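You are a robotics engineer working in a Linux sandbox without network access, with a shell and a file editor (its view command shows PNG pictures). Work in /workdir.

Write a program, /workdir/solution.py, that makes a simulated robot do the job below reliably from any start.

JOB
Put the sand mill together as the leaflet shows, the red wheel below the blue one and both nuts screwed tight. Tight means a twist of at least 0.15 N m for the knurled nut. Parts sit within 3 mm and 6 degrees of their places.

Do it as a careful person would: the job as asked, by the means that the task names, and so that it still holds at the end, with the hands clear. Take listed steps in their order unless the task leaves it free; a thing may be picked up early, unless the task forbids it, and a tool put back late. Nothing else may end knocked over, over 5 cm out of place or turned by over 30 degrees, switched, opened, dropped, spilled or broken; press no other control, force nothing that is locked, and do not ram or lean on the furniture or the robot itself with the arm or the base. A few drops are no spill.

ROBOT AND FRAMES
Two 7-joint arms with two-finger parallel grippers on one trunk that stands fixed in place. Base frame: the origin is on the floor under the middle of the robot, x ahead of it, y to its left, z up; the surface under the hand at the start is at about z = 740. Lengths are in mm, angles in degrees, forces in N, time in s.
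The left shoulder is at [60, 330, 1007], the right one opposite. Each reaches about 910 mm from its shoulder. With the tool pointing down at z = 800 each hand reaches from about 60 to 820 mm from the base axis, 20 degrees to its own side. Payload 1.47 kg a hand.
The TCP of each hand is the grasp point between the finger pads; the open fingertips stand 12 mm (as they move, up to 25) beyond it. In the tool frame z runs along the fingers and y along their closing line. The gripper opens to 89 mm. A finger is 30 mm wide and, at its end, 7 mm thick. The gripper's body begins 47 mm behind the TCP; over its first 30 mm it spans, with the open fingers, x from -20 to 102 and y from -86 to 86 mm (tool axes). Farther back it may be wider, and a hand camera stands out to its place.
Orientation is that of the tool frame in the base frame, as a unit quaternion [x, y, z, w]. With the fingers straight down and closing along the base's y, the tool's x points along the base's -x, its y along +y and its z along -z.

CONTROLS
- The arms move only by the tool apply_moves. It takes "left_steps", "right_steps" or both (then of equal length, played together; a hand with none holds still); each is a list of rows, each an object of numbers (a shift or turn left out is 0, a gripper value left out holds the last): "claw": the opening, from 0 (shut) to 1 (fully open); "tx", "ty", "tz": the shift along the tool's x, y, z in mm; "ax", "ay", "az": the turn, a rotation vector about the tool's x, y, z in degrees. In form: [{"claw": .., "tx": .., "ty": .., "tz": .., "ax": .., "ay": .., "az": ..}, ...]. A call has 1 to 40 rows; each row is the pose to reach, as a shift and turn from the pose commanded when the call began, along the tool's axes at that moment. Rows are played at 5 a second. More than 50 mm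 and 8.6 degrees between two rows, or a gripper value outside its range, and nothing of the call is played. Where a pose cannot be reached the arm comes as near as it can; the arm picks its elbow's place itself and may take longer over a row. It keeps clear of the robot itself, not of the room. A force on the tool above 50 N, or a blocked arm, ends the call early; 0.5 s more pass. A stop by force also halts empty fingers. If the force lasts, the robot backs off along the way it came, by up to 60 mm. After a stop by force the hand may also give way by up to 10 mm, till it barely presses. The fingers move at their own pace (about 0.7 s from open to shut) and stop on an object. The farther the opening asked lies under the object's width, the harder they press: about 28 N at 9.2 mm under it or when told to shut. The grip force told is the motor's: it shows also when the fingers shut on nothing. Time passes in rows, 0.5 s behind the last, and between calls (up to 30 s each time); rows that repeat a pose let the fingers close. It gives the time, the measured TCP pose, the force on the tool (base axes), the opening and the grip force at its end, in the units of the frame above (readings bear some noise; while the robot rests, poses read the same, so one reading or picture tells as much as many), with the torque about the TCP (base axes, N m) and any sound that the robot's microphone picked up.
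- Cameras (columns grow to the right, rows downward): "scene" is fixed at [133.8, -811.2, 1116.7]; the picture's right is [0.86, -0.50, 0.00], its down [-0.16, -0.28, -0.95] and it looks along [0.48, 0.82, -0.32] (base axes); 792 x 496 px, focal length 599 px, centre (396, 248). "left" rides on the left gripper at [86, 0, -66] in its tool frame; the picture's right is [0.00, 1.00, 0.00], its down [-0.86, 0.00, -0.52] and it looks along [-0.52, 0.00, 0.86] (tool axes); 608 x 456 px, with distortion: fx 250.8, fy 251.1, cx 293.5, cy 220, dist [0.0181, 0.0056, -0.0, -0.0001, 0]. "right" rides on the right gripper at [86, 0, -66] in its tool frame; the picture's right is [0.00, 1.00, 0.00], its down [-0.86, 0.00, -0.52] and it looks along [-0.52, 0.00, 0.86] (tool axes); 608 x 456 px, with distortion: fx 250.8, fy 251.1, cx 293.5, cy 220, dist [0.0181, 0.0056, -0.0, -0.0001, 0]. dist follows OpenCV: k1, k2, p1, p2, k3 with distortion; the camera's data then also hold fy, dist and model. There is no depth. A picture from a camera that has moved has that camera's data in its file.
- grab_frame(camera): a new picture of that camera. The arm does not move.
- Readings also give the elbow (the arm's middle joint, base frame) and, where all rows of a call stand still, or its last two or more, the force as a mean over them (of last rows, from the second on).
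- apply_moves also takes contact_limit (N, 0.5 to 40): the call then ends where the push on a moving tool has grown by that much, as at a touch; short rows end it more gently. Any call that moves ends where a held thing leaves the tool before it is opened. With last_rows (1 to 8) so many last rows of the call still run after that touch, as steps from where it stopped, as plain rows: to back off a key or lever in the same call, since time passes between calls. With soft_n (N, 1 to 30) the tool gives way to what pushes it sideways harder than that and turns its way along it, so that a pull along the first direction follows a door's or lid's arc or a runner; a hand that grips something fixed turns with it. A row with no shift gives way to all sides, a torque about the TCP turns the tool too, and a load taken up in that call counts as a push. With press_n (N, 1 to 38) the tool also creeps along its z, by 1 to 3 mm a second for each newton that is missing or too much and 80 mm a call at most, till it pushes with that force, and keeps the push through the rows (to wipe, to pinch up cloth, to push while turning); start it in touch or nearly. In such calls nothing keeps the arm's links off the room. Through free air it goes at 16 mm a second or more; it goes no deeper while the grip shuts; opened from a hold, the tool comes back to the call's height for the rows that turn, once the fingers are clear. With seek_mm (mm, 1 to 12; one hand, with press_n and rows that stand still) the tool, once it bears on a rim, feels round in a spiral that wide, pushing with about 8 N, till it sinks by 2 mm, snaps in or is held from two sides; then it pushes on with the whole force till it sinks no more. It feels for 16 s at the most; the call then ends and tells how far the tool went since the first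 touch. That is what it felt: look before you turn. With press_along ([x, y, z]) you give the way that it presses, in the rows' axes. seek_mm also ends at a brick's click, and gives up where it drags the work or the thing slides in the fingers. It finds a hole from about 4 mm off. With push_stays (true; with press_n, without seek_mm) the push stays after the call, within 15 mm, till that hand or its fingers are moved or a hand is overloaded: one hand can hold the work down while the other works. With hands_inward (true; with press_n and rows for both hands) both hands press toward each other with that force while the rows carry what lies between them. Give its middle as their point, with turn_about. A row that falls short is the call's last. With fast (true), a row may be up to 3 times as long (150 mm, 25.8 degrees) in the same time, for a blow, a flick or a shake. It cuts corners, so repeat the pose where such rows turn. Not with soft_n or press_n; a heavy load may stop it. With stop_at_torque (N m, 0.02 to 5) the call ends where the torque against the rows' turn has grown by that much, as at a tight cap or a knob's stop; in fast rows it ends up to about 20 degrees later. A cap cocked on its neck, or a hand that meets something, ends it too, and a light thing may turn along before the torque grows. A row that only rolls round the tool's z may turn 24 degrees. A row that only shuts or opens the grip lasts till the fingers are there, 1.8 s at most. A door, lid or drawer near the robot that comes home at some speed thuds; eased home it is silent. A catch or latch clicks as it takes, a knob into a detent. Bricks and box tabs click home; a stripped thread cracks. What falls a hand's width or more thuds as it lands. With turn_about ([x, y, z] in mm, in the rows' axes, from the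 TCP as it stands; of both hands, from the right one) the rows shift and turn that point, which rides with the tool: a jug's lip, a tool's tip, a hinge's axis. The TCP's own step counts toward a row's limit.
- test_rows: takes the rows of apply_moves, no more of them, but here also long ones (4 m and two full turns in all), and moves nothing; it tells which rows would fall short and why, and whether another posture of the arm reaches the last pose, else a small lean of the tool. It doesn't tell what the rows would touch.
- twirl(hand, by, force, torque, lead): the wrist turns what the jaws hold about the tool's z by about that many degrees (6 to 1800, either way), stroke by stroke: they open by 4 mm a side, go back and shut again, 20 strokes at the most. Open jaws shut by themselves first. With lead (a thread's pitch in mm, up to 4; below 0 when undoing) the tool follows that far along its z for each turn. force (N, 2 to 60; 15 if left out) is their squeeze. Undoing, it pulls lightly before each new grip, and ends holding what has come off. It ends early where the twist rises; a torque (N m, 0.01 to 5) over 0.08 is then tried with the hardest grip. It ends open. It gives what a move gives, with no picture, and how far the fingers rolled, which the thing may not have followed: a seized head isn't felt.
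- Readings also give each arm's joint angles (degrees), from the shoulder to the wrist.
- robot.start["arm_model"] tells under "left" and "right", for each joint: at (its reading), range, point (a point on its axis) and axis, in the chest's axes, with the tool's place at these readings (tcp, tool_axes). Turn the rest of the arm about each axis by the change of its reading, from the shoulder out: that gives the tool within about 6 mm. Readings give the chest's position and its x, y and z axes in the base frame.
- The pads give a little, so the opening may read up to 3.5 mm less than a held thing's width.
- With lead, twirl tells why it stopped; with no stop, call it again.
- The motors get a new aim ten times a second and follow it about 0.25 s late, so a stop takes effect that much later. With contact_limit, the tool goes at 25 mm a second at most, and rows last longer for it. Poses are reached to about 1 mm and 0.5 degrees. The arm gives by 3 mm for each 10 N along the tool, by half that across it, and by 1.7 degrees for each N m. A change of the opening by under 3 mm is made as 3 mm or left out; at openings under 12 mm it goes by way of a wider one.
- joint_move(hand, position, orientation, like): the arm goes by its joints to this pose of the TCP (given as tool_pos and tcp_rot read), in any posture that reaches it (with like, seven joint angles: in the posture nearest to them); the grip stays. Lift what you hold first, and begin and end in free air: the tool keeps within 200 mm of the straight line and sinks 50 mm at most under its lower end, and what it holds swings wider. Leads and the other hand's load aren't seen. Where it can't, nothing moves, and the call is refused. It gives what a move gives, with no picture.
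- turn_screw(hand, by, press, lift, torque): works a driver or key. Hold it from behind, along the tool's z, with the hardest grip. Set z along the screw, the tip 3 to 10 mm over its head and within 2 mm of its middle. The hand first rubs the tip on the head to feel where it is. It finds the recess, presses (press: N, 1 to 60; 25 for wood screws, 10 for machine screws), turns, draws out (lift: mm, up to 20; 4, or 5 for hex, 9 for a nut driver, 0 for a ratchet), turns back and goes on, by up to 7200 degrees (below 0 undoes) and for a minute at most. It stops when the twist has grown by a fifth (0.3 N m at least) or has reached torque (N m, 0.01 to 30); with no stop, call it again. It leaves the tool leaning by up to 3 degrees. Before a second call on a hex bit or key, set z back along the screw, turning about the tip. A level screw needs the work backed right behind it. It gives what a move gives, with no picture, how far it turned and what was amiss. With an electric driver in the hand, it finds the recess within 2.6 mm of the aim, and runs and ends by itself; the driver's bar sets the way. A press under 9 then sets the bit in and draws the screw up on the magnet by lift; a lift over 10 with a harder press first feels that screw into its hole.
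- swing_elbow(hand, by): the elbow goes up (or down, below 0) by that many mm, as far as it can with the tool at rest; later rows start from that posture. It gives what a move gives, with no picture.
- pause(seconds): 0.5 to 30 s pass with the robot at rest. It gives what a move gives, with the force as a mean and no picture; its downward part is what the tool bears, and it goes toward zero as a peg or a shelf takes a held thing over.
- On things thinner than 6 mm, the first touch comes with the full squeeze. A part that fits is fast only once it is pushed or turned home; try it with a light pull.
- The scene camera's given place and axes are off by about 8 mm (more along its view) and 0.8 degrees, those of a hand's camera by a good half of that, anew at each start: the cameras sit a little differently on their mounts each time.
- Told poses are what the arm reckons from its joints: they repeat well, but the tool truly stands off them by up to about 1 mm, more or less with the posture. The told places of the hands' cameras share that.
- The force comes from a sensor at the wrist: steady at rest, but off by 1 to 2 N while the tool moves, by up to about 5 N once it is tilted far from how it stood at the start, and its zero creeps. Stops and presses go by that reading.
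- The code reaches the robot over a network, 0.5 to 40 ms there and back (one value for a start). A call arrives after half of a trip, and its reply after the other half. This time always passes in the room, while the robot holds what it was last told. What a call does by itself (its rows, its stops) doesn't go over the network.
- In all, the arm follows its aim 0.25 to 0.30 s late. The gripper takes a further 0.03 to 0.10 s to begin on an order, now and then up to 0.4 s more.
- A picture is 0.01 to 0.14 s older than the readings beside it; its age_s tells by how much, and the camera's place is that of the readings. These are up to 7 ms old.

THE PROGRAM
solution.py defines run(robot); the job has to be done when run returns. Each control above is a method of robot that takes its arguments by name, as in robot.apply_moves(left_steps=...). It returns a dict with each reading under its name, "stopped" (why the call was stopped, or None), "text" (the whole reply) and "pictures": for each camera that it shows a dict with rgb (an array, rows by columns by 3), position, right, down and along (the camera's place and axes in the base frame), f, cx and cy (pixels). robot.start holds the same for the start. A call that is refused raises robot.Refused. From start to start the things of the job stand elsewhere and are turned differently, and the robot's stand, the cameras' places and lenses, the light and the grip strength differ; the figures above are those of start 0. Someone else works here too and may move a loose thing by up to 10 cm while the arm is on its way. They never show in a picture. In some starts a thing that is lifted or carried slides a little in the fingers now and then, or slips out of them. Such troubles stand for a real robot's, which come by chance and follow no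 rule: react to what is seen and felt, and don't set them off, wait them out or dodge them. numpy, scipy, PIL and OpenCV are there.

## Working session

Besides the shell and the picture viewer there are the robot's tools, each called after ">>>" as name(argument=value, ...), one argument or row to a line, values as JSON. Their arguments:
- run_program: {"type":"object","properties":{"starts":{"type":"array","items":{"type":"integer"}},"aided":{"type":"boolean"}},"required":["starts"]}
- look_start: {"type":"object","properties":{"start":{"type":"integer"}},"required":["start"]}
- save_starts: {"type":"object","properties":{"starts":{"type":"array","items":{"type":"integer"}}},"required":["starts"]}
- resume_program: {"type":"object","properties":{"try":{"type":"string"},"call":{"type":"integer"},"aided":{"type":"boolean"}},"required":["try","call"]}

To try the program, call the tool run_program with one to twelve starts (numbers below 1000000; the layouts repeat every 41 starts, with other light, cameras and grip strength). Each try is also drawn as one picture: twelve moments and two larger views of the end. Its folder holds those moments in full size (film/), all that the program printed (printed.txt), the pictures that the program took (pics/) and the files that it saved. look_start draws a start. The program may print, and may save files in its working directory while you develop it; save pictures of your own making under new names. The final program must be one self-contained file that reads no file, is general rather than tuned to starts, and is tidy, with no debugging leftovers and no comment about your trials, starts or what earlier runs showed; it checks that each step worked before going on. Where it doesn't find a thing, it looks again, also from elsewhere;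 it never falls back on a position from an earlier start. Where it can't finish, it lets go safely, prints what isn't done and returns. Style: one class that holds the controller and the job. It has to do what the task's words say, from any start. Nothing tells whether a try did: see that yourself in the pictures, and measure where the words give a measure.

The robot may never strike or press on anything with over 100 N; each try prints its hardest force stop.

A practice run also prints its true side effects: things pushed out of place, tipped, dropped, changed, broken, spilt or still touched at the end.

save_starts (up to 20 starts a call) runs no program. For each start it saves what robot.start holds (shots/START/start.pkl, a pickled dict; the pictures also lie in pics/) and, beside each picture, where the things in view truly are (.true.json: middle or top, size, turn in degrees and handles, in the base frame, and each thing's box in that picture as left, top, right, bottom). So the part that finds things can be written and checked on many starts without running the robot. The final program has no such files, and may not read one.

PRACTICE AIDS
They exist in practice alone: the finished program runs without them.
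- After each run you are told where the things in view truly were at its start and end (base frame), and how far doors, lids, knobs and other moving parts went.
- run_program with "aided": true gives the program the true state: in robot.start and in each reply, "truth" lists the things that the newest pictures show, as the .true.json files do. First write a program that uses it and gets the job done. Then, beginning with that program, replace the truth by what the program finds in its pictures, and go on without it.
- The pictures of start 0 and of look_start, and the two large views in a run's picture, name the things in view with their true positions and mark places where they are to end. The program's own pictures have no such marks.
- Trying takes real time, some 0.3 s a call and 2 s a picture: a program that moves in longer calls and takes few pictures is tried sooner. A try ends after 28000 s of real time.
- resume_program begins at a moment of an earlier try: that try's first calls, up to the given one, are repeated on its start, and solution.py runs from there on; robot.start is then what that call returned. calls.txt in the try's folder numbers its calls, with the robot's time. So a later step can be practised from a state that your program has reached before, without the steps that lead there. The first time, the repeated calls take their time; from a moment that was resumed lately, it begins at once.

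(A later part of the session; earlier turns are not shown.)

```bash
cd /workdir && grep -n "plan nut" runs/056_start184/log.txt | head; awk '/plan nut 2/{c++} c>=1' runs/056_start184/log.txt | head -120 | cut -c1-260
```

```text
415:plan nut 1 left 6.52 [ 563.04  210.51  766.87 -166.72  -67.85    0.  ] [ 535.08   47.57  963.87 -111.38  141.4     0.  ] True
430:plan nut 1 left 5.09 [ 563.26  210.28  802.87 -166.83  -67.58   -0.01] [535.22  47.7  963.85 141.4  111.38   0.01] True
464:plan nut 2 right 12.36 [ 729.92  -24.75  770.5  -157.22  -65.05  -27.72] [ 440.    -38.9   770.5   116.4  -116.4    20.53] False
479:plan nut 2 right 11.42 [ 730.27  -24.17  806.49 -146.4   -82.88  -25.8 ] [ 441.37  -40.72  770.45  -41.56 -155.09   -7.32] False
plan nut 2 right 12.36 [ 729.92  -24.75  770.5  -157.22  -65.05  -27.72] [ 440.    -38.9   770.5   116.4  -116.4    20.53] False
  #201 492.1s cpu53 apply_moves r n2  pos[300.2, -500.3, 1090.2] q[-36, -35, 0, 128, 0, 87, 95] F[-0.7, 0.6, 0.0] M[-0.08, -0.09, 0.02] w34.7/0.0  miss[ 0.2 -0.3  0.2][-0.1   0.21 -0.1 ]
  #202 496.5s cpu53 joint_move l n0  pos[299.9, 499.7, 1089.7] q[-36, -36, 0, 128, 0, 87, 95] F[0.4, -0.3, -0.3] M[0.05, 0.04, 0.01] w34.5/0.0  miss[-0.1 -0.3 -0.3][-0.1   0.05 -0.05]
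  #203 499.8s cpu53 joint_move r n0  pos[702.1, -52.8, 877.3] q[21, 38, 1, 85, 12, 40, -31] F[-0.7, 0.5, 0.0] M[-0.07, -0.1, -0.02] w34.7/0.1  miss[ 0.02 -0.26 -1.26][-0.19 -0.02  0.13]
  #204 501.5s cpu53 joint_move r n0  pos[716.5, -38.7, 823.3] q[22, 46, 1, 80, 12, 36, -31] F[-0.9, 0.6, 0.1] M[-0.08, -0.1, -0.05] w34.7/0.0  miss[-0.11 -0.66  1.12][-0.07  0.03  0.05]
  #205 look right v52 view-aim [-0.11 -0.66  1.12] [-0.05  0.02  0.04]
   follow 1.0 1.0 [ 0.03  0.81 -0.  ]
  sight [ 0.03  0.81 -0.  ] [-0.01  0.01 -0.93] 1.0
  #206 503.1s cpu53 apply_moves r n1  pos[715.8, -37.1, 822.1] q[22, 46, 1, 81, 12, 35, -30] F[-0.5, 0.5, 0.1] M[-0.09, -0.07, -0.02] w34.7/0.1  miss[-0.63 -0.11 -0.08][-0.04  0.09 -0.01]
  #207 507.5s cpu53 apply_moves r n19 {'contact_limit': 6} pos[729.8, -24.0, 770.3] q[22, 55, 1, 74, 11, 33, -29] F[-0.7, 0.3, 0.1] M[-0.04, -0.08, -0.02] w34.7/0.1  miss[-0.14 -0.07 -0.19][-0.04  0.09 -0.01]
  #208 508.9s cpu53 apply_moves r n2  pos[729.9, -24.0, 770.5] q[22, 55, 1, 74, 11, 33, -29] F[-0.9, 0.4, 0.2] M[-0.04, -0.11, -0.03] w25.3/26.8  miss[-0.04 -0.07  0.01][0.11 0.03 0.  ]
  #209 510.2s cpu53 apply_moves r n4  pos[729.9, -24.5, 806.9] q[22, 51, 1, 74, 11, 37, -28] F[-0.8, 0.5, -0.1] M[-0.06, -0.1, -0.03] w25.3/26.6  miss[-0.04 -0.57  0.41][-0.04  0.09 -0.01]
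  #210 look right v53 view-aim [-0.04 -0.57  0.41] [-0.04  0.04 -0.07]
   follow 0.95 0.95 [0.3  0.37 0.05]
  grip [ 0.44 -0.06  0.11  0.    0.04  0.  ]
plan nut 2 right 11.42 [ 730.27  -24.17  806.49 -146.4   -82.88  -25.8 ] [ 441.37  -40.72  770.45  -41.56 -155.09   -7.32] False
  #211 514.1s cpu56 joint_move r n0  pos[666.3, -53.3, 1027.0] q[22, 24, 1, 82, 8, 56, -25] F[-0.8, 0.6, 0.2] M[-0.09, -0.09, -0.04] w25.3/26.4  miss[ 0.03 -0.29  0.51][ 0.   -0.02 -0.02]
  #212 515.9s cpu56 joint_move r n0  pos[601.1, -40.6, 956.7] q[24, 20, -1, 97, 21, 54, -68] F[-1.1, -0.6, 1.1] M[0.0, -0.11, -0.05] w14.7/0.1 stopped (right hand): the held thing left the tool; the commanded pose is now the measured one
     TEXT ['heard: thud', 'stopped (right hand): the held thing left the tool; the commanded pose is now the measured one']
SETBACK the nut 2 has slipped out of the fingers
  #213 516.9s cpu56 pause l n0 {'seconds': 0.5} pos[300.0, 499.9, 1089.7] q[-36, -36, 0, 128, 0, 87, 94] F[0.3, -0.3, 0.0] M[0.05, 0.03, 0.02] w34.5/0.1 
  #214 520.9s cpu56 joint_move r n0  pos[299.3, -499.9, 1090.4] q[-37, -36, 1, 128, 0, 87, 94] F[-0.4, 0.4, -0.1] M[-0.06, -0.05, 0.01] w14.7/0.0  miss[-0.7  0.1  0.4][-0.05  0.1  -0.2 ]
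  #215 522.7s cpu56 joint_move l n0  pos[400.8, 399.3, 1069.5] q[-13, -25, 1, 124, 0, 81, 148] F[0.2, -0.3, 0.1] M[0.04, 0.0, 0.03] w34.5/0.2  miss[ 0.8 -0.7 -0.5][0.02 0.11 0.08]
  #216 look left v54 view-aim [ 0.8 -0.7 -0.5] [0.01 0.06 0.  ]
  #217 524.6s cpu56 joint_move l n0  pos[540.3, 399.6, 1069.8] q[-7, 1, -1, 98, 0, 80, 102] F[0.2, -0.1, -0.1] M[0.02, 0.02, 0.02] w34.5/0.1  miss[ 0.3 -0.4 -0.2][ 0.13  0.19 -0.21]
  #218 look left v55 view-aim [ 0.3 -0.4 -0.2] [ 0.17  0.12 -0.19]
  #219 527.2s cpu56 joint_move l n0  pos[620.5, 220.7, 1069.8] q[11, 20, 0, 75, 0, 86, 151] F[0.4, -0.2, 0.0] M[0.04, 0.04, 0.02] w34.5/0.0  miss[ 0.5  0.7 -0.2][-0.11  0.04 -0.13]
  #220 look left v56 view-aim [ 0.5  0.7 -0.2] [-0.14  0.02 -0.07]
  #221 534.4s cpu56 joint_move l n0  pos[590.1, 110.7, 1069.6] q[20, 20, 3, 74, -1, 86, -137] F[0.3, -0.1, 0.0] M[0.03, 0.04, 0.02] w34.5/0.0  miss[ 0.1  0.7 -0.4][-0.07 -0.25  0.04]
  #222 look left v57 view-aim [ 0.1  0.7 -0.4] [-0.04 -0.21 -0.09]
  #223 536.1s cpu56 joint_move l n0  pos[419.5, 130.5, 1070.8] q[29, -13, 0, 114, 0, 79, -151] F[0.2, -0.2, 0.2] M[0.06, 0.02, 0.01] w34.5/0.0  miss[-0.5  0.5  0.8][-0.23 -0.23  0.23]
  #224 look left v58 view-aim [-0.5  0.5  0.8] [-0.19 -0.26  0.12]
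  #225 541.7s cpu57 joint_move l n0  pos[300.2, 500.0, 1089.8] q[-36, -36, 1, 128, 1, 87, 94] F[0.2, -0.2, -0.2] M[0.04, 0.01, 0.01] w34.5/0.1  miss[ 0.2  0.  -0.2][-0.2  -0.16  0.1 ]
  #226 543.7s cpu57 joint_move r n0  pos[400.4, -399.4, 1070.4] q[-13, -25, 1, 124, 0, 81, 148] F[-0.6, 0.7, -0.1] M[-0.1, -0.08, 0.01] w14.7/0.0  miss[0.4 0.6 0.4][-0.02  0.11  0.15]
  #227 look right v59 view-aim [0.4 0.6 0.4] [-0.08  0.12  0.17]
  #228 545.4s cpu57 joint_move r n0  pos[540.0, -400.4, 1069.8] q[-7, 1, -1, 99, 0, 80, 102] F[-0.7, 0.9, 0.0] M[-0.12, -0.08, 0.01] w14.7/0.0  miss[ 0.  -0.4 -0.2][0.09 0.07 0.05]
  #229 look right v60 view-aim [ 0.  -0.4 -0.2] [0.1  0.07 0.03]
  #230 547.4s cpu57 joint_move r n0  pos[620.2, -219.9, 1069.2] q[11, 20, 0, 75, 0, 86, 151] F[-0.5, 0.6, -0.1] M[-0.1, -0.07, 0.01] w14.7/0.0  miss[ 0.2  0.1 -0.8][-0.22 -0.08  0.35]
  #231 look right v61 view-aim [ 0.2  0.1 -0.8] [-0.21 -0.07  0.29]
  #232 553.9s cpu57 joint_move r n0  pos[589.9, -110.2, 1070.1] q[21, 20, 2, 74, 0, 86, -137] F[-0.7, 0.6, 0.1] M[-0.1, -0.09, 0.0] w14.7/0.2  miss[-0.1 -0.2  0.1][ 0.23 -0.04  0.08]
  #233 look right v62 view-aim [-0.1 -0.2  0.1] [0.19 0.06 0.05]
  #234 555.7s cpu57 joint_move r n0  pos[419.3, -130.3, 1070.3] q[28, -13, 1, 114, 0, 79, -151] F[-0.7, 0.4, 0.4] M[-0.06, -0.1, 0.01] w14.7/0.1  miss[-0.7 -0.3  0.3][-0.11 -0.    0.11]
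  #235 look right v63 view-aim [-0.7 -0.3  0.3] [-0.13 -0.01 -0.  ]
  mill [ 0.04  1.11 -0.29  0.03 -0.02 -0.07] 0.83
review sieve 4 0.9 0.86
review funnel 4 0.71 0.71
review nut 2 4 0.03 0.0
review blue wheel 0 0.0 0.0
review red wheel 1 0.95 0.88
review tub 1 0.79 0.42
    guess [ 365.7  -556.46  752.4   126.42    1.91 -126.42] 0.53 0.38
    guess [ 360.43 -558.68  753.      0.01 -180.      0.  ] 0.33 0.25
    guess [ 363.46 -558.84  740.      0.     -0.     -0.49] 0.38 0.24
    guess [ 362.5  -548.86  772.16  120.45   16.66 -117.46] 0.61 0.26
    guess [ 361.74 -554.09  770.42   -0.58  179.79    1.14] 0.4 0.12
    guess [ 361.49 -553.04  757.06    0.62   -0.12    0.52] 0.4 0.12
found nut 2 [ 365.7  -556.46  752.4   126.42    1.91 -126.42] 0.38
    guess [ 366.06 -556.74  746.76  -23.75  -75.22   45.55] 0.63 0.33
    guess [ 366.02 -555.38  749.63  132.39   57.5  -102.71] 0.61 0.24
    guess [ 352.07 -560.63  748.57   18.17  111.37   30.99] 0.63 0.24
    guess [ 359.87 -545.78  745.91   52.65  -82.24  119.17] 0.37 0.13
    guess [ 365.69 -562.05  751.27  -91.27  -91.79  -22.51] 0.37 0.13
    guess [ 357.1  -563.23  747.88  -58.55   24.1   -43.68] 0.39 0.31
    guess [ 353.45 -562.05  747.88  -59.94   60.    -31.57] 0.69 0.39
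    guess [ 368.15 -557.4   743.25   15.    -29.16  -40.21] 0.33 0.15
    guess [ 362.06 -560.19  752.4   -88.77  -16.24  -12.74] 0.46 0.29
    guess [ 355.86 -563.3   746.68  -82.41   -6.73   23.21] 0.32 0.11
    guess [ 363.23 -562.05  748.57  -82.74  -57.91   32.54] 0.25 0.1
    guess [ 357.38 -561.8   753.91   14.38  154.72   57.73] 0.29 0.16
    guess [ 352.7  -558.85  745.72  -54.83   47.61  -68.69] 0.51 0.26
    guess [ 360.64 -554.82  746.11   47.47  -63.35   72.93] 0.2 0.07
    guess [ 360.62 -550.46  742.74   41.78  -30.56  105.71] 0.42 0.19
    guess [ 366.2  -556.83  748.73  112.46  -42.84  -80.81] 0.56 0.2
rough nut 2 [ 353.45 -562.05  747.88  -59.94   60.    -31.57] 0.39
  #236 563.5s cpu63 joint_move r n0  pos[358.9, -559.8, 868.4] q[-35, -9, -2, 144, 0, 45, -117] F[-0.9, 0.8, 0.0] M[-0.11, -0.12, 0.0] w14.7/0.1  miss[-0.37 -0.54 -0.22][0.01 0.16 0.18]
  #237 look right v64 view-aim [-0.37 -0.54 -0.22] [0.04 0.09 0.18]
  #238 566.7s cpu63 joint_move r n0  pos[390.8, -585.7, 861.4] q[-33, 13, -5, 117, 2, 70, 1] F[-0.9, 0.4, 0.0] M[-0.06, -0.12, -0.01] w14.7/0.0  miss[ 0.09 -0.06  0.02][-0.13  0.16 -0.11]
  #239 look right v65 view-aim [ 0.09 -0.06  0.02] [-0.15  0.1  -0.15]
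  #240 569.9s cpu63 joint_move r n0  pos[359.2, -559.3, 868.7] q[-34, -9, -4, 144, -1, 45, 123] F[-0.6, 0.5, 0.1] M[-0.07, -0.07, 0.01] w14.7/0.1  miss[-0.07 -0.04  0.08][-0.    0.    0.04]
  #241 look right v66 view-aim [-0.07 -0.04  0.08] [-0.02  0.03 -0.01]
    guess [ 353.74 -563.21  741.09  -61.38   57.72  -28.53] 0.24 0.04
    guess [ 852.04 -604.45  757.22  104.23   34.77 -107.79] 0.38 0.09
    guess [ 842.46 -608.74  747.17    2.54   -3.07    3.38] 0.42 0.11
    guess [ 764.43 -574.37  752.4   100.86   41.54 -100.69] 0.28 0.08
    guess [ 858.79 -614.27  740.52    3.36  177.46    2.97] 0.33 0.06
    guess [ 761.32 -583.39  762.47    1.89  179.37    0.58] 0.26 0.03
    guess [ 237.72 -453.56  776.39 -121.28    1.18  131.87] 0.17 0.04
    guess [ 822.51 -604.44  766.92  -56.25   77.71   55.19] 0.41 0.08
    guess [ 808.9  -597.42  755.3     2.98   -2.94   -1.31] 0.34 0.09
    guess [ 757.83 -572.27  777.46   93.55   42.   -102.1 ] 0.31 0.05
    guess [ 808.18 -598.46  770.93    1.35  177.61    4.57] 0.35 0.06
    guess [ 836.08 -607.62  765.02   -1.99  177.76    3.96] 0.38 0.09
    guess [ 872.07   23.34  796.01   -6.22 -171.28    5.79] 0.77 0.0
    guess [867.23  23.92 783.8   59.71  -7.43 140.35] 0.63 0.0
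    guess [ 878.69   21.04  792.73   -7.07 -145.1   -16.2 ] 0.75 0.0
    guess [868.03  24.76 797.69 137.23  -7.68 -40.33] 0.47 0.35
    guess [865.44  19.1  785.52 -48.16  25.74 -32.63] 0.65 0.0
    guess [867.44  25.23 784.98  34.26 -74.76 157.88] 0.62 0.0
    guess [874.72  19.69 795.16 -80.21 108.25  76.5 ] 0.65 0.0
    guess [ 880.31   25.    785.57  118.33    5.3  -111.41] 0.95 0.0
    guess [ 872.38   18.25  792.95 -111.86  111.7    35.29] 0.79 0.0
    guess [ 866.86   20.47  782.46  -18.37  -10.82 -117.86] 0.76 0.0
    guess [864.39  20.89 786.68  77.41  48.63 131.25] 0.71 0.0
    guess [ 878.01   16.04  788.55  -30.98 -100.35  -35.08] 0.75 0.0
    guess [864.31  24.79 785.64  48.82  77.29  26.46] 0.83 0.0
    guess [879.04  27.88 781.61  75.92  -2.1  -82.48] 0.99 0.0
    guess [871.6   25.45 776.5   17.9  -13.52 124.16] 0.92 0.0
    guess [866.91  28.67 791.29  97.2   19.1   -0.06] 0.68 0.0
    guess [930.55  65.34 888.7  -55.3  -85.36 -46.26] 0.6 0.0
    guess [ 930.31   64.38  893.1    24.31 -115.65  -64.62] 0.64 0.0
    guess [ 924.83   62.24  895.23   29.91 -146.41  -86.48] 0.58 0.0
    guess [921.59  74.21 904.63 132.14 108.15 -55.13] 0.66 0.31
    guess [922.02  80.4  891.77  98.15 -74.04  74.36] 0.52 0.0
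    guess [924.81  66.79 903.4   63.54 150.44  -5.21] 0.53 0.0
    guess [924.86  65.77 890.89   2.62  17.43 -18.87] 0.71 0.0
    guess [926.68  79.59 891.83  18.14   4.32   4.41] 0.79 0.0
close nut 2 [868.03  24.76 797.69 137.23  -7.68 -40.33] 0.35
SETBACK no hand gets at the nut 2
  #242 592.5s cpu84 pause l n0 {'seconds': 0.5} pos[300.3, 500.2, 1089.9] q[-36, -36, 1, 128, 1, 87, 94] F[0.0, -0.2, -0.1] M[0.05, -0.02, 0.02] w34.5/0.1 
  #243 594.2s cpu84 joint_move r n0  pos[300.2, -499.8, 1090.0] q[-35, -36, 0, 128, 0, 87, 95] F[-0.8, 0.6, -0.1] M[-0.07, -0.11, 0.0] w14.7/0.1  miss[0.2 0.2 0. ][-0.1  -0.05 -0.2 ]
```

```bash
cd /workdir && awk '/plan nut 1/{c++} c>=1' runs/056_start183/log.txt | head -90 | cut -c1-260
```

```text
plan nut 1 right 6.48 [ 481.88 -128.13  766.87 -112.   -140.91    0.  ] [552.66   7.12 963.87 102.09 148.25  -0.  ] True
  #188 348.9s cpu49 apply_moves r n2  pos[552.9, 58.7, 981.2] q[43, 36, -3, 64, -8, 84, 111] F[0.1, -0.1, 0.1] M[0.01, 0.01, -0.03] w34.6/0.1  miss[-0.22  0.11 -0.29][ 0.  0. -0.]
  #189 350.2s cpu49 joint_move r n0  pos[497.6, 15.1, 1020.9] q[44, 19, -2, 84, -8, 81, 112] F[-0.2, -0.1, -0.3] M[-0.01, -0.05, -0.01] w34.6/0.1  miss[-0.54 -0.16 -0.59][ 0.  0. -0.]
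  #190 354.6s cpu49 joint_move r n0  pos[482.0, -127.8, 882.1] q[22, 6, 4, 125, -1, 49, -77] F[0.2, 0.1, 0.1] M[-0.03, 0.02, -0.02] w34.6/0.0  miss[0.12 0.33 0.23][-0.16 -0.02  0.03]
  #191 355.6s cpu49 joint_move r n0  pos[481.5, -128.1, 821.4] q[22, 12, 4, 128, -2, 40, -76] F[0.0, -0.4, -0.6] M[0.05, 0.0, -0.04] w34.6/0.0  miss[-0.38  0.03 -0.47][-0.25  0.05  0.03]
  #192 look right v56 view-aim [-0.38  0.03 -0.47] [-0.33 -0.06  0.03]
   follow 0.96 0.96 [-0.65  1.16  0.01]
  sight [-0.65  1.16  0.01] [ 0.    0.   -1.65] 0.96
  collar 0.9933711 32.94
  #193 356.5s cpu49 apply_moves r n1  pos[481.0, -127.2, 821.7] q[22, 12, 4, 128, -2, 40, -75] F[0.0, -0.2, 0.0] M[0.03, -0.01, -0.03] w34.6/0.0  miss[-0.24 -0.23 -0.17][-0.16 -0.02  0.21]
  #194 360.9s cpu49 apply_moves r n19 {'contact_limit': 6} pos[481.1, -126.8, 766.8] q[25, 20, 1, 129, -1, 32, -75] F[0.2, 0.1, 0.0] M[-0.01, 0.0, -0.03] w34.6/0.0  miss[-0.14  0.17 -0.07][-0.25  0.05  0.21]
  #195 362.1s cpu49 apply_moves r n2  pos[481.0, -126.8, 766.6] q[25, 20, 1, 129, -1, 32, -75] F[0.1, 0.1, 0.1] M[-0.02, 0.0, -0.03] w25.9/27.9  miss[-0.24  0.17 -0.27][-0.25  0.05  0.21]
  #196 363.4s cpu49 apply_moves r n4  pos[481.5, -126.7, 803.2] q[25, 15, 1, 128, -1, 37, -75] F[0.2, -0.1, 0.0] M[0.0, 0.01, -0.04] w25.9/27.7  miss[0.26 0.27 0.33][-0.16 -0.02  0.21]
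  #197 look right v57 view-aim [0.26 0.27 0.33] [-0.29 -0.11  0.16]
   follow 1.0 1.0 [ 0.03 -0.28  0.04]
  grip [-0.28 -0.02 -0.04 -0.   -0.02 -0.  ]
plan nut 1 right 5.1 [ 481.49 -127.08  802.87  168.38   63.61    0.02] [ 552.74    6.86  963.82  148.24 -102.09    0.02] True
  #198 365.5s cpu50 joint_move r n0  pos[481.4, -127.0, 892.7] q[24, 5, 2, 124, 0, 51, -76] F[0.2, 0.2, 0.0] M[-0.04, 0.01, -0.01] w25.9/27.5  miss[ 0.16 -0.03 -0.17][-0.25  0.05  0.21]
  #199 369.8s cpu50 joint_move r n0  pos[494.8, -32.0, 1040.2] q[36, 9, -2, 93, 0, 77, 104] F[0.0, 0.4, -0.4] M[-0.06, -0.03, -0.03] w25.9/27.9  miss[-0.15  0.65  0.38][-0.11 -0.18  0.04]
  #200 370.8s cpu50 joint_move r n0  pos[552.5, 6.7, 999.5] q[35, 24, -1, 79, 0, 76, 103] F[0.2, 0.0, -0.2] M[-0.01, 0.01, -0.03] w25.9/28.0  miss[-0.24 -0.16 -0.32][-0.11 -0.18  0.04]
  #201 look right v58 view-aim [-0.24 -0.16 -0.32] [-0.24 -0.24 -0.06]
   follow 1.0 1.0 [ 0.06 -0.14 -0.01]
  grip [ 0.15 -0.01  0.01  0.01 -0.   -0.  ]
  mill [ 0.27  0.1  -0.11  0.01 -0.   -0.15] 0.95
  bearer bridge [ 0.01 -0.15  0.03] 0.97
  off [ -0.15   0.4  -17.63] [ 0.24  0.24 -0.09]
  #202 372.9s cpu50 apply_moves r n6 {'contact_limit': 6} pos[552.6, 7.3, 981.8] q[36, 25, -1, 82, 0, 74, 103] F[0.1, 0.2, -0.1] M[-0.04, 0.01, -0.02] w25.9/27.9  miss[ 0.25  0.2  -0.07][-0.11 -0.19  0.2 ]
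  #203 look right v59 view-aim [ 0.25  0.2  -0.07] [-0.23 -0.28  0.1 ]
   follow 1.0 1.0 [ 0.01  0.12 -0.01]
  grip [-0.1  -0.05  0.01  0.   -0.01 -0.  ]
  mill [-0.16 -0.01 -0.1   0.    0.01  0.  ] 0.95
  bearer bridge [-0.06 -0.11  0.06] 0.97
  off [-0.26 -0.4   0.1 ] [ 0.21  0.27 -0.1 ]
  #204 374.1s cpu51 apply_moves r n1 {'contact_limit': 6} pos[551.5, 6.9, 979.1] q[36, 25, -1, 82, 0, 73, 103] F[0.3, 0.1, 0.0] M[-0.02, 0.03, -0.02] w25.9/28.4  miss[-0.67  0.08  0.2 ][-0.1  -0.18  0.2 ]
  lag [-0.84  0.  ]
  #205 374.9s cpu51 apply_moves r n1 {'contact_limit': 6} pos[552.6, 7.4, 977.0] q[36, 25, -1, 82, 0, 73, 103] F[0.4, 0.1, 0.1] M[-0.02, 0.04, -0.01] w25.9/27.7  miss[-0.16  0.58 -0.4 ][-0.1  -0.18  0.2 ]
  lag [0.26 0.5 ]
  #206 375.7s cpu51 apply_moves r n1 {'contact_limit': 6} pos[553.2, 6.3, 978.9] q[35, 25, -1, 82, 0, 73, 103] F[0.1, -0.1, 0.0] M[0.0, 0.0, -0.01] w25.9/27.3  miss[ 0.62 -0.17 -0.  ][-0.1  -0.18  0.2 ]
  lag [ 0.86 -0.6 ]
  #207 376.5s cpu51 apply_moves r n1 {'contact_limit': 6} pos[551.8, 6.8, 977.1] q[36, 25, -1, 83, 0, 73, 103] F[-0.3, 0.1, 0.2] M[-0.01, -0.06, -0.03] w25.9/27.9  miss[-0.17 -0.09 -0.3 ][-0.1  -0.18  0.2 ]
  lag [-0.54 -0.1 ]
  #208 377.2s cpu51 apply_moves r n1 {'contact_limit': 6} pos[552.3, 7.4, 978.3] q[36, 25, -1, 82, 0, 73, 103] F[0.2, 0.0, -0.1] M[0.0, 0.04, -0.03] w25.9/27.7  miss[-0.05  0.44 -0.6 ][-0.1  -0.18  0.2 ]
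  lag [-0.04  0.5 ]
  #209 378.0s cpu51 apply_moves r n1 {'contact_limit': 6} pos[552.5, 7.3, 977.0] q[36, 25, -1, 82, 0, 73, 103] F[0.1, -0.2, -0.2] M[0.02, 0.0, -0.02] w25.9/27.7  miss[ 0.12  0.69 -0.4 ][-0.1  -0.18  0.2 ]
  lag [0.16 0.4 ]
  #210 379.9s cpu51 apply_moves r n4 {'contact_limit': 6} pos[552.4, 7.2, 969.2] q[35, 25, -1, 83, 0, 72, 103] F[0.2, 0.5, 0.6] M[0.0, 0.07, -0.03] w25.9/27.8 stopped in row 4 (right hand): the force on the tool changed by as much as was asked; the commanded p
     TEXT ["stopped in row 4 (right hand): the force on the tool changed by as much as was asked; the commanded pose now lies on the row's line, as far along as the tool got"] miss[0.02 0.59 3.3 ][-0.03 -0.09  0.2 ]
  short [ 0.06  0.3  -0.7 ]
  #211 441.1s cpu51 twirl r n0 {'by': 1800, 'lead': 1.0, 'force': 15, 'torque': 0.08} pos[553.3, 6.1, 966.6] q[42, 26, -10, 83, 5, 72, 161] F[0.5, 0.3, 0.2] M[-0.06, 0.05, -0.01] w38.8/0.0 
     TEXT ['fingers rolled: 960.0', 'strokes: 6']
  #212 502.1s cpu51 twirl r n0 {'by': 1800, 'lead': 1.0, 'force': 15, 'torque': 0.08} pos[551.3, 7.3, 965.0] q[42, 25, -10, 84, 5, 71, 161] F[0.4, 0.3, 0.3] M[-0.06, 0.04, -0.02] w38.8/0.1 
     TEXT ['fingers rolled: 900.0', 'strokes: 6']
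  #213 537.0s cpu51 twirl r n0 {'by': 1800, 'lead': 1.0, 'force': 15, 'torque': 0.08} pos[553.3, 6.7, 964.1] q[28, 26, 8, 84, -3, 71, 45] F[0.6, 0.3, -0.1] M[-0.05, 0.06, -0.03] w38.8/0.0 the twist at the wrist rose to the torque asked for
     TEXT ['fingers rolled: 284.0', 'strokes: 4', 'stopped: the twist at the wrist rose to the torque asked for']
  #214 548.7s cpu51 twirl r n0 {'by': 1800, 'lead': 1.0, 'force': 15, 'torque': 0.24} pos[553.5, 6.9, 964.1] q[30, 26, 6, 84, -2, 71, 58] F[0.5, 0.3, 0.0] M[-0.05, 0.05, -0.02] w38.8/0.0 the twist at the wrist rose to the torque asked for
     TEXT ['fingers rolled: 1.0', 'strokes: 2', 'stopped: the twist at the wrist rose to the torque asked for']
  turns (5.955555555555555, 0.002777777777777778) ('the twist at the wrist rose to the torque asked for', 'the twist at the wrist rose to the torque asked for')
  #215 549.7s cpu51 apply_moves r n2  pos[553.6, 6.9, 964.1] q[30, 26, 6, 84, -2, 71, 58] F[0.6, 0.3, 0.1] M[-0.05, 0.06, -0.02] w34.6/0.1  miss[0.1 0.  0. ][ 0.  0. -0.]
  #216 550.9s cpu51 apply_moves r n3  pos[553.0, 6.6, 999.2] q[30, 25, 6, 79, -2, 77, 58] F[0.7, 0.4, -0.1] M[-0.07, 0.08, -0.03] w34.6/0.0  miss[-0.73 -0.04  0.1 ][-0. -0. -0.]
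plan nut 2 right 6.52 [ 353.17 -212.07  766.87  172.86   50.18   -0.  ] [523.01  84.87 963.87 102.29 148.11  -0.  ] True
  #217 552.4s cpu51 apply_moves r n2  pos[553.1, 6.5, 999.0] q[30, 25, 6, 79, -2, 77, 58] F[0.7, 0.4, 0.0] M[-0.07, 0.08, -0.03] w34.6/0.1  miss[-0.63 -0.14 -0.1 ][-0. -0. -0.]
  #218 554.1s cpu51 joint_move r n0  pos[413.1, -89.3, 1038.9] q[33, -10, 1, 116, 1, 74, 56] F[0.9, 0.3, -0.1] M[-0.05, 0.11, -0.01] w34.6/0.1  miss[-0.18 -0.17 -0.2 ][-0. -0. -0.]
  #219 556.2s cpu51 joint_move r n0  pos[353.0, -212.5, 821.4] q[23, -14, -1, 159, -1, 35, -10] F[0.5, 0.4, -0.1] M[-0.08, 0.06, -0.02] w34.6/0.1  miss[-0.17 -0.43 -0.47][-0.08 -0.14 -0.1 ]
  #220 look right v60 view-aim [-0.17 -0.43 -0.47] [-0.27 -0.21 -0.11]
   follow 1.0 1.0 [-0.22  0.87  0.01]
  sight [-0.22  0.87  0.01] [ 0.02 -0.   -0.4 ] 1.0
  collar 1.001729 32.86
  #221 557.1s cpu51 apply_moves r n1  pos[352.9, -211.7, 821.3] q[23, -14, -1, 159, -1, 35, -10] F[0.8, 0.2, -0.1] M[-0.04, 0.1, -0.01] w34.6/0.0  miss[-0.05 -0.47 -0.57][-0.24 -0.06  0.3 ]
  #222 561.4s cpu51 apply_moves r n19 {'contact_limit': 6} pos[353.1, -211.2, 766.9] q[23, -2, 0, 160, 0, 22, -10] F[0.7, 0.3, -0.5] M[-0.04, 0.07, -0.03] w34.6/0.0  miss[0.15 0.01 0.03][-0.24 -0.06  0.3 ]
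  #223 562.6s cpu51 apply_moves r n2  pos[353.0, -211.3, 766.5] q[22, -2, 0, 160, 0, 22, -9] F[0.7, 0.2, -0.2] M[-0.03, 0.08, -0.02] w25.5/27.4  miss[ 0.05 -0.09 -0.37][-0.24 -0.06 -0.17]
  #224 564.0s cpu52 apply_moves r n4  pos[352.6, -211.5, 803.3] q[22, -11, 0, 160, 0, 31, -9] F[0.8, 0.0, -0.3] M[-0.01, 0.09, -0.01] w25.5/27.0  miss[-0.35 -0.29  0.43][-0.24 -0.06 -0.17]
  #225 look right v61 view-aim [-0.35 -0.29  0.43] [-0.29 -0.13 -0.22]
   follow 0.98 0.98 [-0.49 -0.11  0.08]
  grip [-0.46 -0.15 -0.08  0.01 -0.03  0.  ]
plan nut 2 right 5.11 [ 352.94 -211.46  802.87 -179.97   -3.09   -0.  ] [ 523.02   84.38  963.79  148.09 -102.28    0.03] True
  #226 565.8s cpu52 joint_move r n0  pos[353.0, -211.3, 843.2] q[22, -18, 0, 158, 0, 40, -9] F[0.8, 0.3, -0.4] M[-0.06, 0.09, -0.02] w25.5/27.4  miss[ 0.05 -0.09  0.33][-0.24 -0.06 -0.17]
  #227 569.0s cpu52 joint_move r n0  pos[470.3, 38.3, 1039.4] q[41, 14, 2, 87, 0, 79, 111] F[1.0, 0.5, -0.5] M[-0.08, 0.12, -0.03] w25.2/26.6  miss[-0.56  0.6  -0.39][-0.04 -0.09  0.29]
  #228 570.1s cpu52 joint_move r n0  pos[523.5, 85.2, 999.7] q[41, 31, 2, 70, -1, 80, 111] F[0.9, 0.3, -0.3] M[-0.05, 0.11, -0.01] w25.2/26.4  miss[ 0.48  0.82 -0.09][-0.04 -0.09  0.36]
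  #229 look right v62 view-aim [ 0.48  0.82 -0.09] [-0.09 -0.2   0.3 ]
   follow 0.98 0.98 [-0.08  0.12  0.01]
  grip [-0.13  0.03 -0.01 -0.   -0.02 -0.  ]
  mill [ 0.25 -0.14 -0.02  0.03  0.01  0.2 ] 0.86
  bearer bridge [-0.23 -0.27 -0.12] 0.96
  off [ -0.68  -1.09 -18.04] [ 0.07  0.19 -0.1 ]
  #230 572.6s cpu53 apply_moves r n7 {'contact_limit': 6} pos[522.4, 84.6, 981.0] q[41, 30, 2, 73, -1, 76, 111] F[0.9, 0.1, -0.3] M[-0.02, 0.1, -0.02] w25.2/26.8  miss[-0.42  0.49 -0.66][-0.02 -0.08  0.16]
  #231 look right v63 view-aim [-0.42  0.49 -0.66] [-0.1  -0.16  0.09]
   follow 0.97 0.97 [-0.08 -0.03 -0.01]
  grip [ 0.    0.08  0.01 -0.01 -0.02 -0.  ]
  mill [0.02 0.22 0.11 0.01 0.01 0.01] 0.86
  bearer bridge [-0.26 -0.25 -0.11] 0.96
```

```bash
cd /workdir && ls runs/053_start183/pics | sed -n 1,400p | tr '\n' ' ' | cut -c1-3000; echo; sed -n 225,312p runs/053_start184/calls.txt | tr '\n' ';'; cat dev/ov.py; awk '/plan nut 2/{c++} c>=2' runs/056_start183/log.txt | sed -n 14,50p | cut -c1-260
```

```text
000_left.json 000_left.png 000_right.json 000_right.png 000_scene.json 000_scene.png 008_left.json 008_left.png 010_left.json 010_left.png 013_left.json 013_left.png 016_left.json 016_left.png 018_left.json 018_left.png 022_right.json 022_right.png 024_right.json 024_right.png 027_right.json 027_right.png 030_right.json 030_right.png 032_right.json 032_right.png 035_right.json 035_right.png 037_right.json 037_right.png 040_right.json 040_right.png 046_left.json 046_left.png 051_left.json 051_left.png 054_left.json 054_left.png 060_right.json 060_right.png 067_right.json 067_right.png 070_right.json 070_right.png 072_right.json 072_right.png 079_right.json 079_right.png 086_left.json 086_left.png 092_left.json 092_left.png 097_left.json 097_left.png 099_left.json 099_left.png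 110_left.json 110_left.png 115_left.json 115_left.png 121_left.json 121_left.png 124_left.json 124_left.png 126_left.json 126_left.png 132_left.json 132_left.png 136_left.json 136_left.png 142_left.json 142_left.png 146_left.json 146_left.png 148_left.json 148_left.png 150_left.json 150_left.png 153_left.json 153_left.png 155_left.json 155_left.png 158_right.json 158_right.png 160_right.json 160_right.png 163_right.json 163_right.png 165_right.json 165_right.png 167_right.json 167_right.png 172_left.json 172_left.png 178_left.json 178_left.png 182_left.json 182_left.png 184_left.json 184_left.png 190_left.json 190_left.png 196_right.json 196_right.png 202_right.json 202_right.png 206_right.json 206_right.png 208_right.json 208_right.png 214_right.json 214_right.png 219_right.json 219_right.png 224_right.json 224_right.png 228_right.json 228_right.png 230_right.json 230_right.png 232_right.json 232_right.png 238_right.json 238_right.png 244_right.json 244_right.png 249_right.json 249_right.png 253_right.json 253_right.png 255_right.json 255_right.png 276_right.json 276_right.png 281_right.json 281_right.png 285_right.json 285_right.png 287_right.json 287_right.png 290_right.json 290_right.png 292_right.json 292_right.png 299_left.json 299_left.png 301_left.json 301_left.png 303_left.json 303_left.png 305_left.json 305_left.png 307_left.json 307_left.png 310_right.json 310_right.png 312_right.json 312_right.png 314_right.json 314_right.png 317_right.json 317_right.png 319_right.json 319_right.png 322_left.json 322_left.png 324_left.json 324_left.png 326_left.json 326_left.png 331_right.json 331_right.png 335_left.json 335_left.png 337_left.json 337_left.png 339_left.json 339_left.png 341_left.json 341_left.png 343_left.json 343_left.png 346_right.json 346_right.png 348_right.json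 348_right.png 350_right.json 350_right.png 353_right.json 353_right.png 355_right.json 355_right.png 358_left.json 358_left.png 360_left.json 360_left.png 362_left.json 362_left.png 367_right.json 367_right.png 371_left.json 371_left.png 373_left.json 373_left.png 375_left.json 375_left.png 377_left.json 377_left.png 379_left.json 379_left.png 382_right.json 382_right.png 384_right.json 384_right.png 3

225 540.7 s joint_move;226 544.5 s joint_move;227 546.2 s joint_move;228 546.3 s grab_frame;229 547.9 s apply_moves;230 550.2 s apply_moves;231 551.4 s apply_moves;232 552.7 s apply_moves;233 554.4 s apply_moves;234 559.6 s joint_move;235 562.8 s joint_move;236 564.0 s joint_move;237 564.0 s grab_frame;238 565.6 s apply_moves;239 570.0 s apply_moves;240 571.1 s apply_moves;241 572.5 s apply_moves;242 572.5 s grab_frame;243 574.8 s joint_move;244 577.2 s joint_move;245 577.2 s grab_frame;246 579.5 s apply_moves;247 579.5 s grab_frame;248 580.8 s apply_moves;249 581.6 s apply_moves;250 582.3 s apply_moves;251 583.1 s apply_moves;252 583.9 s apply_moves;253 584.6 s apply_moves;254 586.0 s apply_moves;255 586.0 s grab_frame;256 594.5 s apply_moves;257 594.5 s grab_frame;258 595.5 s apply_moves;259 595.5 s grab_frame;260 596.8 s apply_moves;261 597.5 s apply_moves;262 598.3 s apply_moves;263 599.0 s apply_moves;264 599.8 s apply_moves;265 600.6 s apply_moves;266 602.0 s apply_moves;267 602.0 s grab_frame;268 610.5 s apply_moves;269 610.5 s grab_frame;270 611.5 s apply_moves;271 611.5 s grab_frame;272 612.8 s apply_moves;273 613.5 s apply_moves;274 614.3 s apply_moves;275 615.1 s apply_moves;276 616.0 s apply_moves;277 616.7 s apply_moves;278 618.1 s apply_moves;279 618.2 s grab_frame;280 626.6 s apply_moves;281 626.6 s grab_frame;282 627.6 s apply_moves;283 627.6 s grab_frame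;284 628.7 s apply_moves;285 628.7 s grab_frame;286 630.0 s apply_moves;287 630.8 s apply_moves;288 632.2 s apply_moves;289 632.3 s grab_frame;290 640.7 s apply_moves;291 640.7 s grab_frame;292 641.7 s apply_moves;293 641.7 s grab_frame;294 642.8 s apply_moves;295 642.8 s grab_frame;296 644.1 s apply_moves;297 644.8 s apply_moves;298 645.6 s apply_moves;299 646.4 s apply_moves;300 647.1 s apply_moves;301 647.9 s apply_moves;302 649.3 s apply_moves;303 649.3 s grab_frame;304 670.4 s twirl;305 671.4 s pause;306 672.7 s joint_move;307 673.7 s pause;308 677.0 s joint_move;309 677.0 s grab_frame;310 678.7 s joint_move;311 678.7 s grab_frame;312 680.7 s joint_move;"""ov.py run call[:focus[:half]] ... : overlays (state after the look) on the pictures taken at these calls"""
from lib import *
kit=make_kit(); d=load(sys.argv[1]); ims=[]; size=int(os.environ.get('S',480))
for a in sys.argv[2:]:
    a=a.split(':'); call=int(a[0]); i=[p['call'] for p in d['pics']].index(call); v=d['view'](i)
    s=d['snap'].get(call+1,d['snap'][call]); P=dict(s['poses']); h=d['snap'][call]['held'] and (s['held'] or d['snap'][call]['held'])
    if h and h.hand==v.hand: P[h.name]=v.tool@inv(h.hold.tool)
    items={n:(kit[n.split()[0]].form,T) for n,T in P.items()}
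    focus=a[1].replace('_',' ') if len(a)>1 and a[1] else None
    if focus:
        c=project(v,put(items[focus][1],items[focus][0].centre)); r=float(a[2]) if len(a)>2 else 1.15*items[focus][0].radius*250/norm(put(items[focus][1],items[focus][0].centre)-v.pose[:3,3])
        crop=np.r_[c-r,c+r]
    else: crop=np.array([0,0,608,456.])
    sc=size/(crop[2]-crop[0]); M=np.array([[sc,0,-crop[0]*sc],[0,sc,-crop[1]*sc]])
    im=cv2.warpAffine(np.clip(v.rgb*(170/np.percentile(v.rgb,80)),0,255).astype(np.uint8),M,(size,int(round((crop[3]-crop[1])*sc))),flags=cv2.INTER_CUBIC)
    if not os.environ.get('RAW'):
      for n,(f,T) in items.items():
        e=contour(f,T,v,[it for m,it in items.items() if m!=n])
        for p,o in zip(e.pixels,e.outline): cv2.circle(im,tuple(np.round((p-crop[:2])*sc*8).astype(int)),7,(255,0,255) if o else (0,255,255),-1,cv2.LINE_AA,3)
    ims.append(im)
tile(ims,'/workdir/v/a.png',min(len(ims),int(os.environ.get('C',2))))
  grip [ 0.    0.08  0.01 -0.01 -0.02 -0.  ]
  mill [0.02 0.22 0.11 0.01 0.01 0.01] 0.86
  bearer bridge [-0.26 -0.25 -0.11] 0.96
  off [ 0.24 -0.52  0.68] [ 0.09  0.15 -0.08]
  #232 574.0s cpu53 apply_moves r n2 {'contact_limit': 6} pos[523.1, 83.7, 978.7] q[41, 30, 2, 74, -1, 76, 111] F[0.9, 0.3, -0.4] M[-0.04, 0.11, -0.01] w25.2/26.3  miss[ 0.12 -0.05  0.02][-0.   -0.07  0.15]
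  lag [ 0.46 -0.38]
  #233 574.8s cpu53 apply_moves r n1 {'contact_limit': 6} pos[523.0, 83.9, 977.1] q[41, 30, 2, 74, -1, 76, 111] F[1.0, 0.1, -0.4] M[-0.01, 0.14, -0.02] w25.2/26.5  miss[ 0.34 -0.12 -0.08][-0.   -0.07  0.15]
  lag [ 0.36 -0.18]
  #234 575.6s cpu53 apply_moves r n1 {'contact_limit': 6} pos[522.2, 84.6, 978.8] q[41, 30, 2, 74, -1, 76, 111] F[0.9, 0.5, -0.3] M[-0.08, 0.12, -0.03] w25.2/26.2  miss[-0.21  0.45  0.12][-0.   -0.07  0.15]
  lag [-0.44  0.52]
  #235 576.4s cpu53 apply_moves r n1 {'contact_limit': 6} pos[522.8, 83.9, 977.2] q[41, 30, 2, 74, -1, 76, 111] F[1.0, 0.1, -0.5] M[-0.02, 0.13, -0.01] w25.2/27.5  miss[0.08 0.11 0.02][ 0.09 -0.14  0.15]
  lag [ 0.16 -0.18]
  #236 577.8s cpu53 apply_moves r n4 {'contact_limit': 6} pos[523.0, 84.3, 969.1] q[41, 31, 2, 75, -1, 74, 111] F[0.8, 0.4, 4.0] M[-0.07, 0.15, -0.02] w25.2/26.7  miss[0.28 0.51 3.42][ 0.09 -0.14  0.15]
  short [ 0.36  0.22 -0.58]
  #237 638.5s cpu53 twirl r n0 {'by': 1800, 'lead': 1.0, 'force': 15, 'torque': 0.08} pos[523.2, 84.1, 966.8] q[48, 31, -9, 75, 6, 74, 158] F[0.6, 0.4, -0.2] M[-0.06, 0.06, -0.02] w38.5/0.1 
     TEXT ['fingers rolled: 950.0', 'strokes: 6']
  #238 698.3s cpu53 twirl r n0 {'by': 1800, 'lead': 1.0, 'force': 15, 'torque': 0.08} pos[523.5, 84.6, 964.5] q[48, 30, -10, 77, 6, 73, 157] F[0.3, 0.1, -0.1] M[-0.02, 0.02, -0.01] w38.5/0.0 
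     TEXT ['fingers rolled: 900.0', 'strokes: 6']
  #239 732.9s cpu53 twirl r n0 {'by': 1800, 'lead': 1.0, 'force': 15, 'torque': 0.08} pos[523.1, 84.2, 963.6] q[34, 30, 10, 77, -4, 73, 36] F[1.0, 0.3, 0.2] M[-0.05, 0.13, -0.02] w38.5/0.1 the twist at the wrist rose to the torque asked for
     TEXT ['fingers rolled: 275.0', 'strokes: 4', 'stopped: the twist at the wrist rose to the torque asked for']
  #240 745.1s cpu53 twirl r n0 {'by': 1800, 'lead': 1.0, 'force': 15, 'torque': 0.24} pos[523.5, 84.1, 963.6] q[37, 30, 6, 77, -2, 73, 60] F[0.8, 0.1, 0.0] M[-0.02, 0.09, -0.01] w38.5/0.1 the twist at the wrist rose to the torque asked for
     TEXT ['fingers rolled: 10.0', 'strokes: 2', 'stopped: the twist at the wrist rose to the torque asked for']
  turns (5.902777777777779, 0.027777777777777776) ('the twist at the wrist rose to the torque asked for', 'the twist at the wrist rose to the torque asked for')
  #241 746.1s cpu53 apply_moves r n2  pos[523.5, 84.0, 963.6] q[37, 30, 6, 77, -2, 73, 60] F[0.8, 0.2, 0.0] M[-0.03, 0.11, 0.0] w34.3/0.0  miss[ 0.  -0.1  0. ][-0. -0. -0.]
  #242 747.3s cpu53 apply_moves r n3  pos[523.1, 83.4, 998.2] q[37, 30, 6, 72, -2, 78, 60] F[0.6, 0.1, 0.2] M[-0.02, 0.07, -0.02] w34.3/0.2  miss[-0.44 -0.06 -0.39][-0.  0.  0.]
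plan funnel left 4.76 [ 376.17 -125.87  805.76  147.61 -103.01   -0.  ] [ 569.33   58.3   988.76 -179.44   14.2     0.  ] True
  #243 749.6s cpu54 apply_moves l n2  pos[299.4, 500.1, 1089.8] q[-36, -36, 0, 128, 0, 87, 94] F[0.2, -0.2, -0.7] M[0.04, 0.03, -0.01] w64.0/0.0  miss[-0.6  0.1 -0.2][-0.26 -0.01 -0.05]
  #244 751.6s cpu54 joint_move r n0  pos[349.0, -430.0, 1150.0] q[-19, -30, 0, 115, 0, 96, 71] F[0.3, -0.1, 0.0] M[0.0, 0.04, -0.01] w34.3/0.1  miss[-1.  0.  0.][-0.  0.  0.]
  #245 753.0s cpu54 joint_move r n0  pos[299.6, -500.2, 1089.5] q[-35, -36, 0, 128, 0, 87, 94] F[0.8, 0.2, 0.1] M[-0.05, 0.09, -0.01] w34.3/0.1  miss[-0.4 -0.2 -0.5][ 0.2  -0.16  0.05]
  #246 756.7s cpu54 joint_move l n0  pos[337.1, -68.0, 900.7] q[54, 7, 2, 120, 0, 53, -14] F[0.3, -0.2, -0.7] M[0.04, 0.04, 0.0] w64.0/0.1  miss[ 0.83  0.36 -0.06][-0.13 -0.19  0.18]
  #247 757.8s cpu54 joint_move l n0  pos[376.8, -125.9, 860.9] q[54, 23, 2, 105, -1, 52, -14] F[0.4, -0.4, -0.6] M[0.05, 0.05, -0.01] w64.0/0.0  miss[ 0.63 -0.03  0.14][ 0.09 -0.07  0.18]
  #248 look left v64 view-aim [ 0.63 -0.03  0.14] [-0.08 -0.28  0.15]
   follow 0.93 0.93 [-1.03 -0.15  0.04]
  sight [-1.03 -0.15  0.04] [-0.17 -0.06  0.61] 0.93
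  #249 758.7s cpu55 apply_moves l n1  pos[375.1, -125.1, 860.9] q[54, 22, 2, 106, -1, 52, -13] F[0.4, -0.4, -0.6] M[0.06, 0.05, 0.0] w64.0/0.0  miss[0.08 0.55 0.1 ][ 0.14 -0.2   0.14]
  #250 763.1s cpu55 apply_moves l n19 {'contact_limit': 6} pos[375.9, -125.7, 805.9] q[54, 28, 2, 108, -2, 44, -13] F[0.3, -0.2, -0.4] M[0.04, 0.04, 0.0] w64.0/0.1  miss[0.83 0.11 0.1 ][ 0.14 -0.2   0.14]
  #251 764.3s cpu55 apply_moves l n2  pos[375.9, -125.6, 805.9] q[53, 28, 2, 108, -2, 44, -13] F[0.2, -0.3, -0.4] M[0.05, 0.05, 0.0] w54.2/26.3  miss[0.83 0.21 0.1 ][ 0.14 -0.2   0.14]
```

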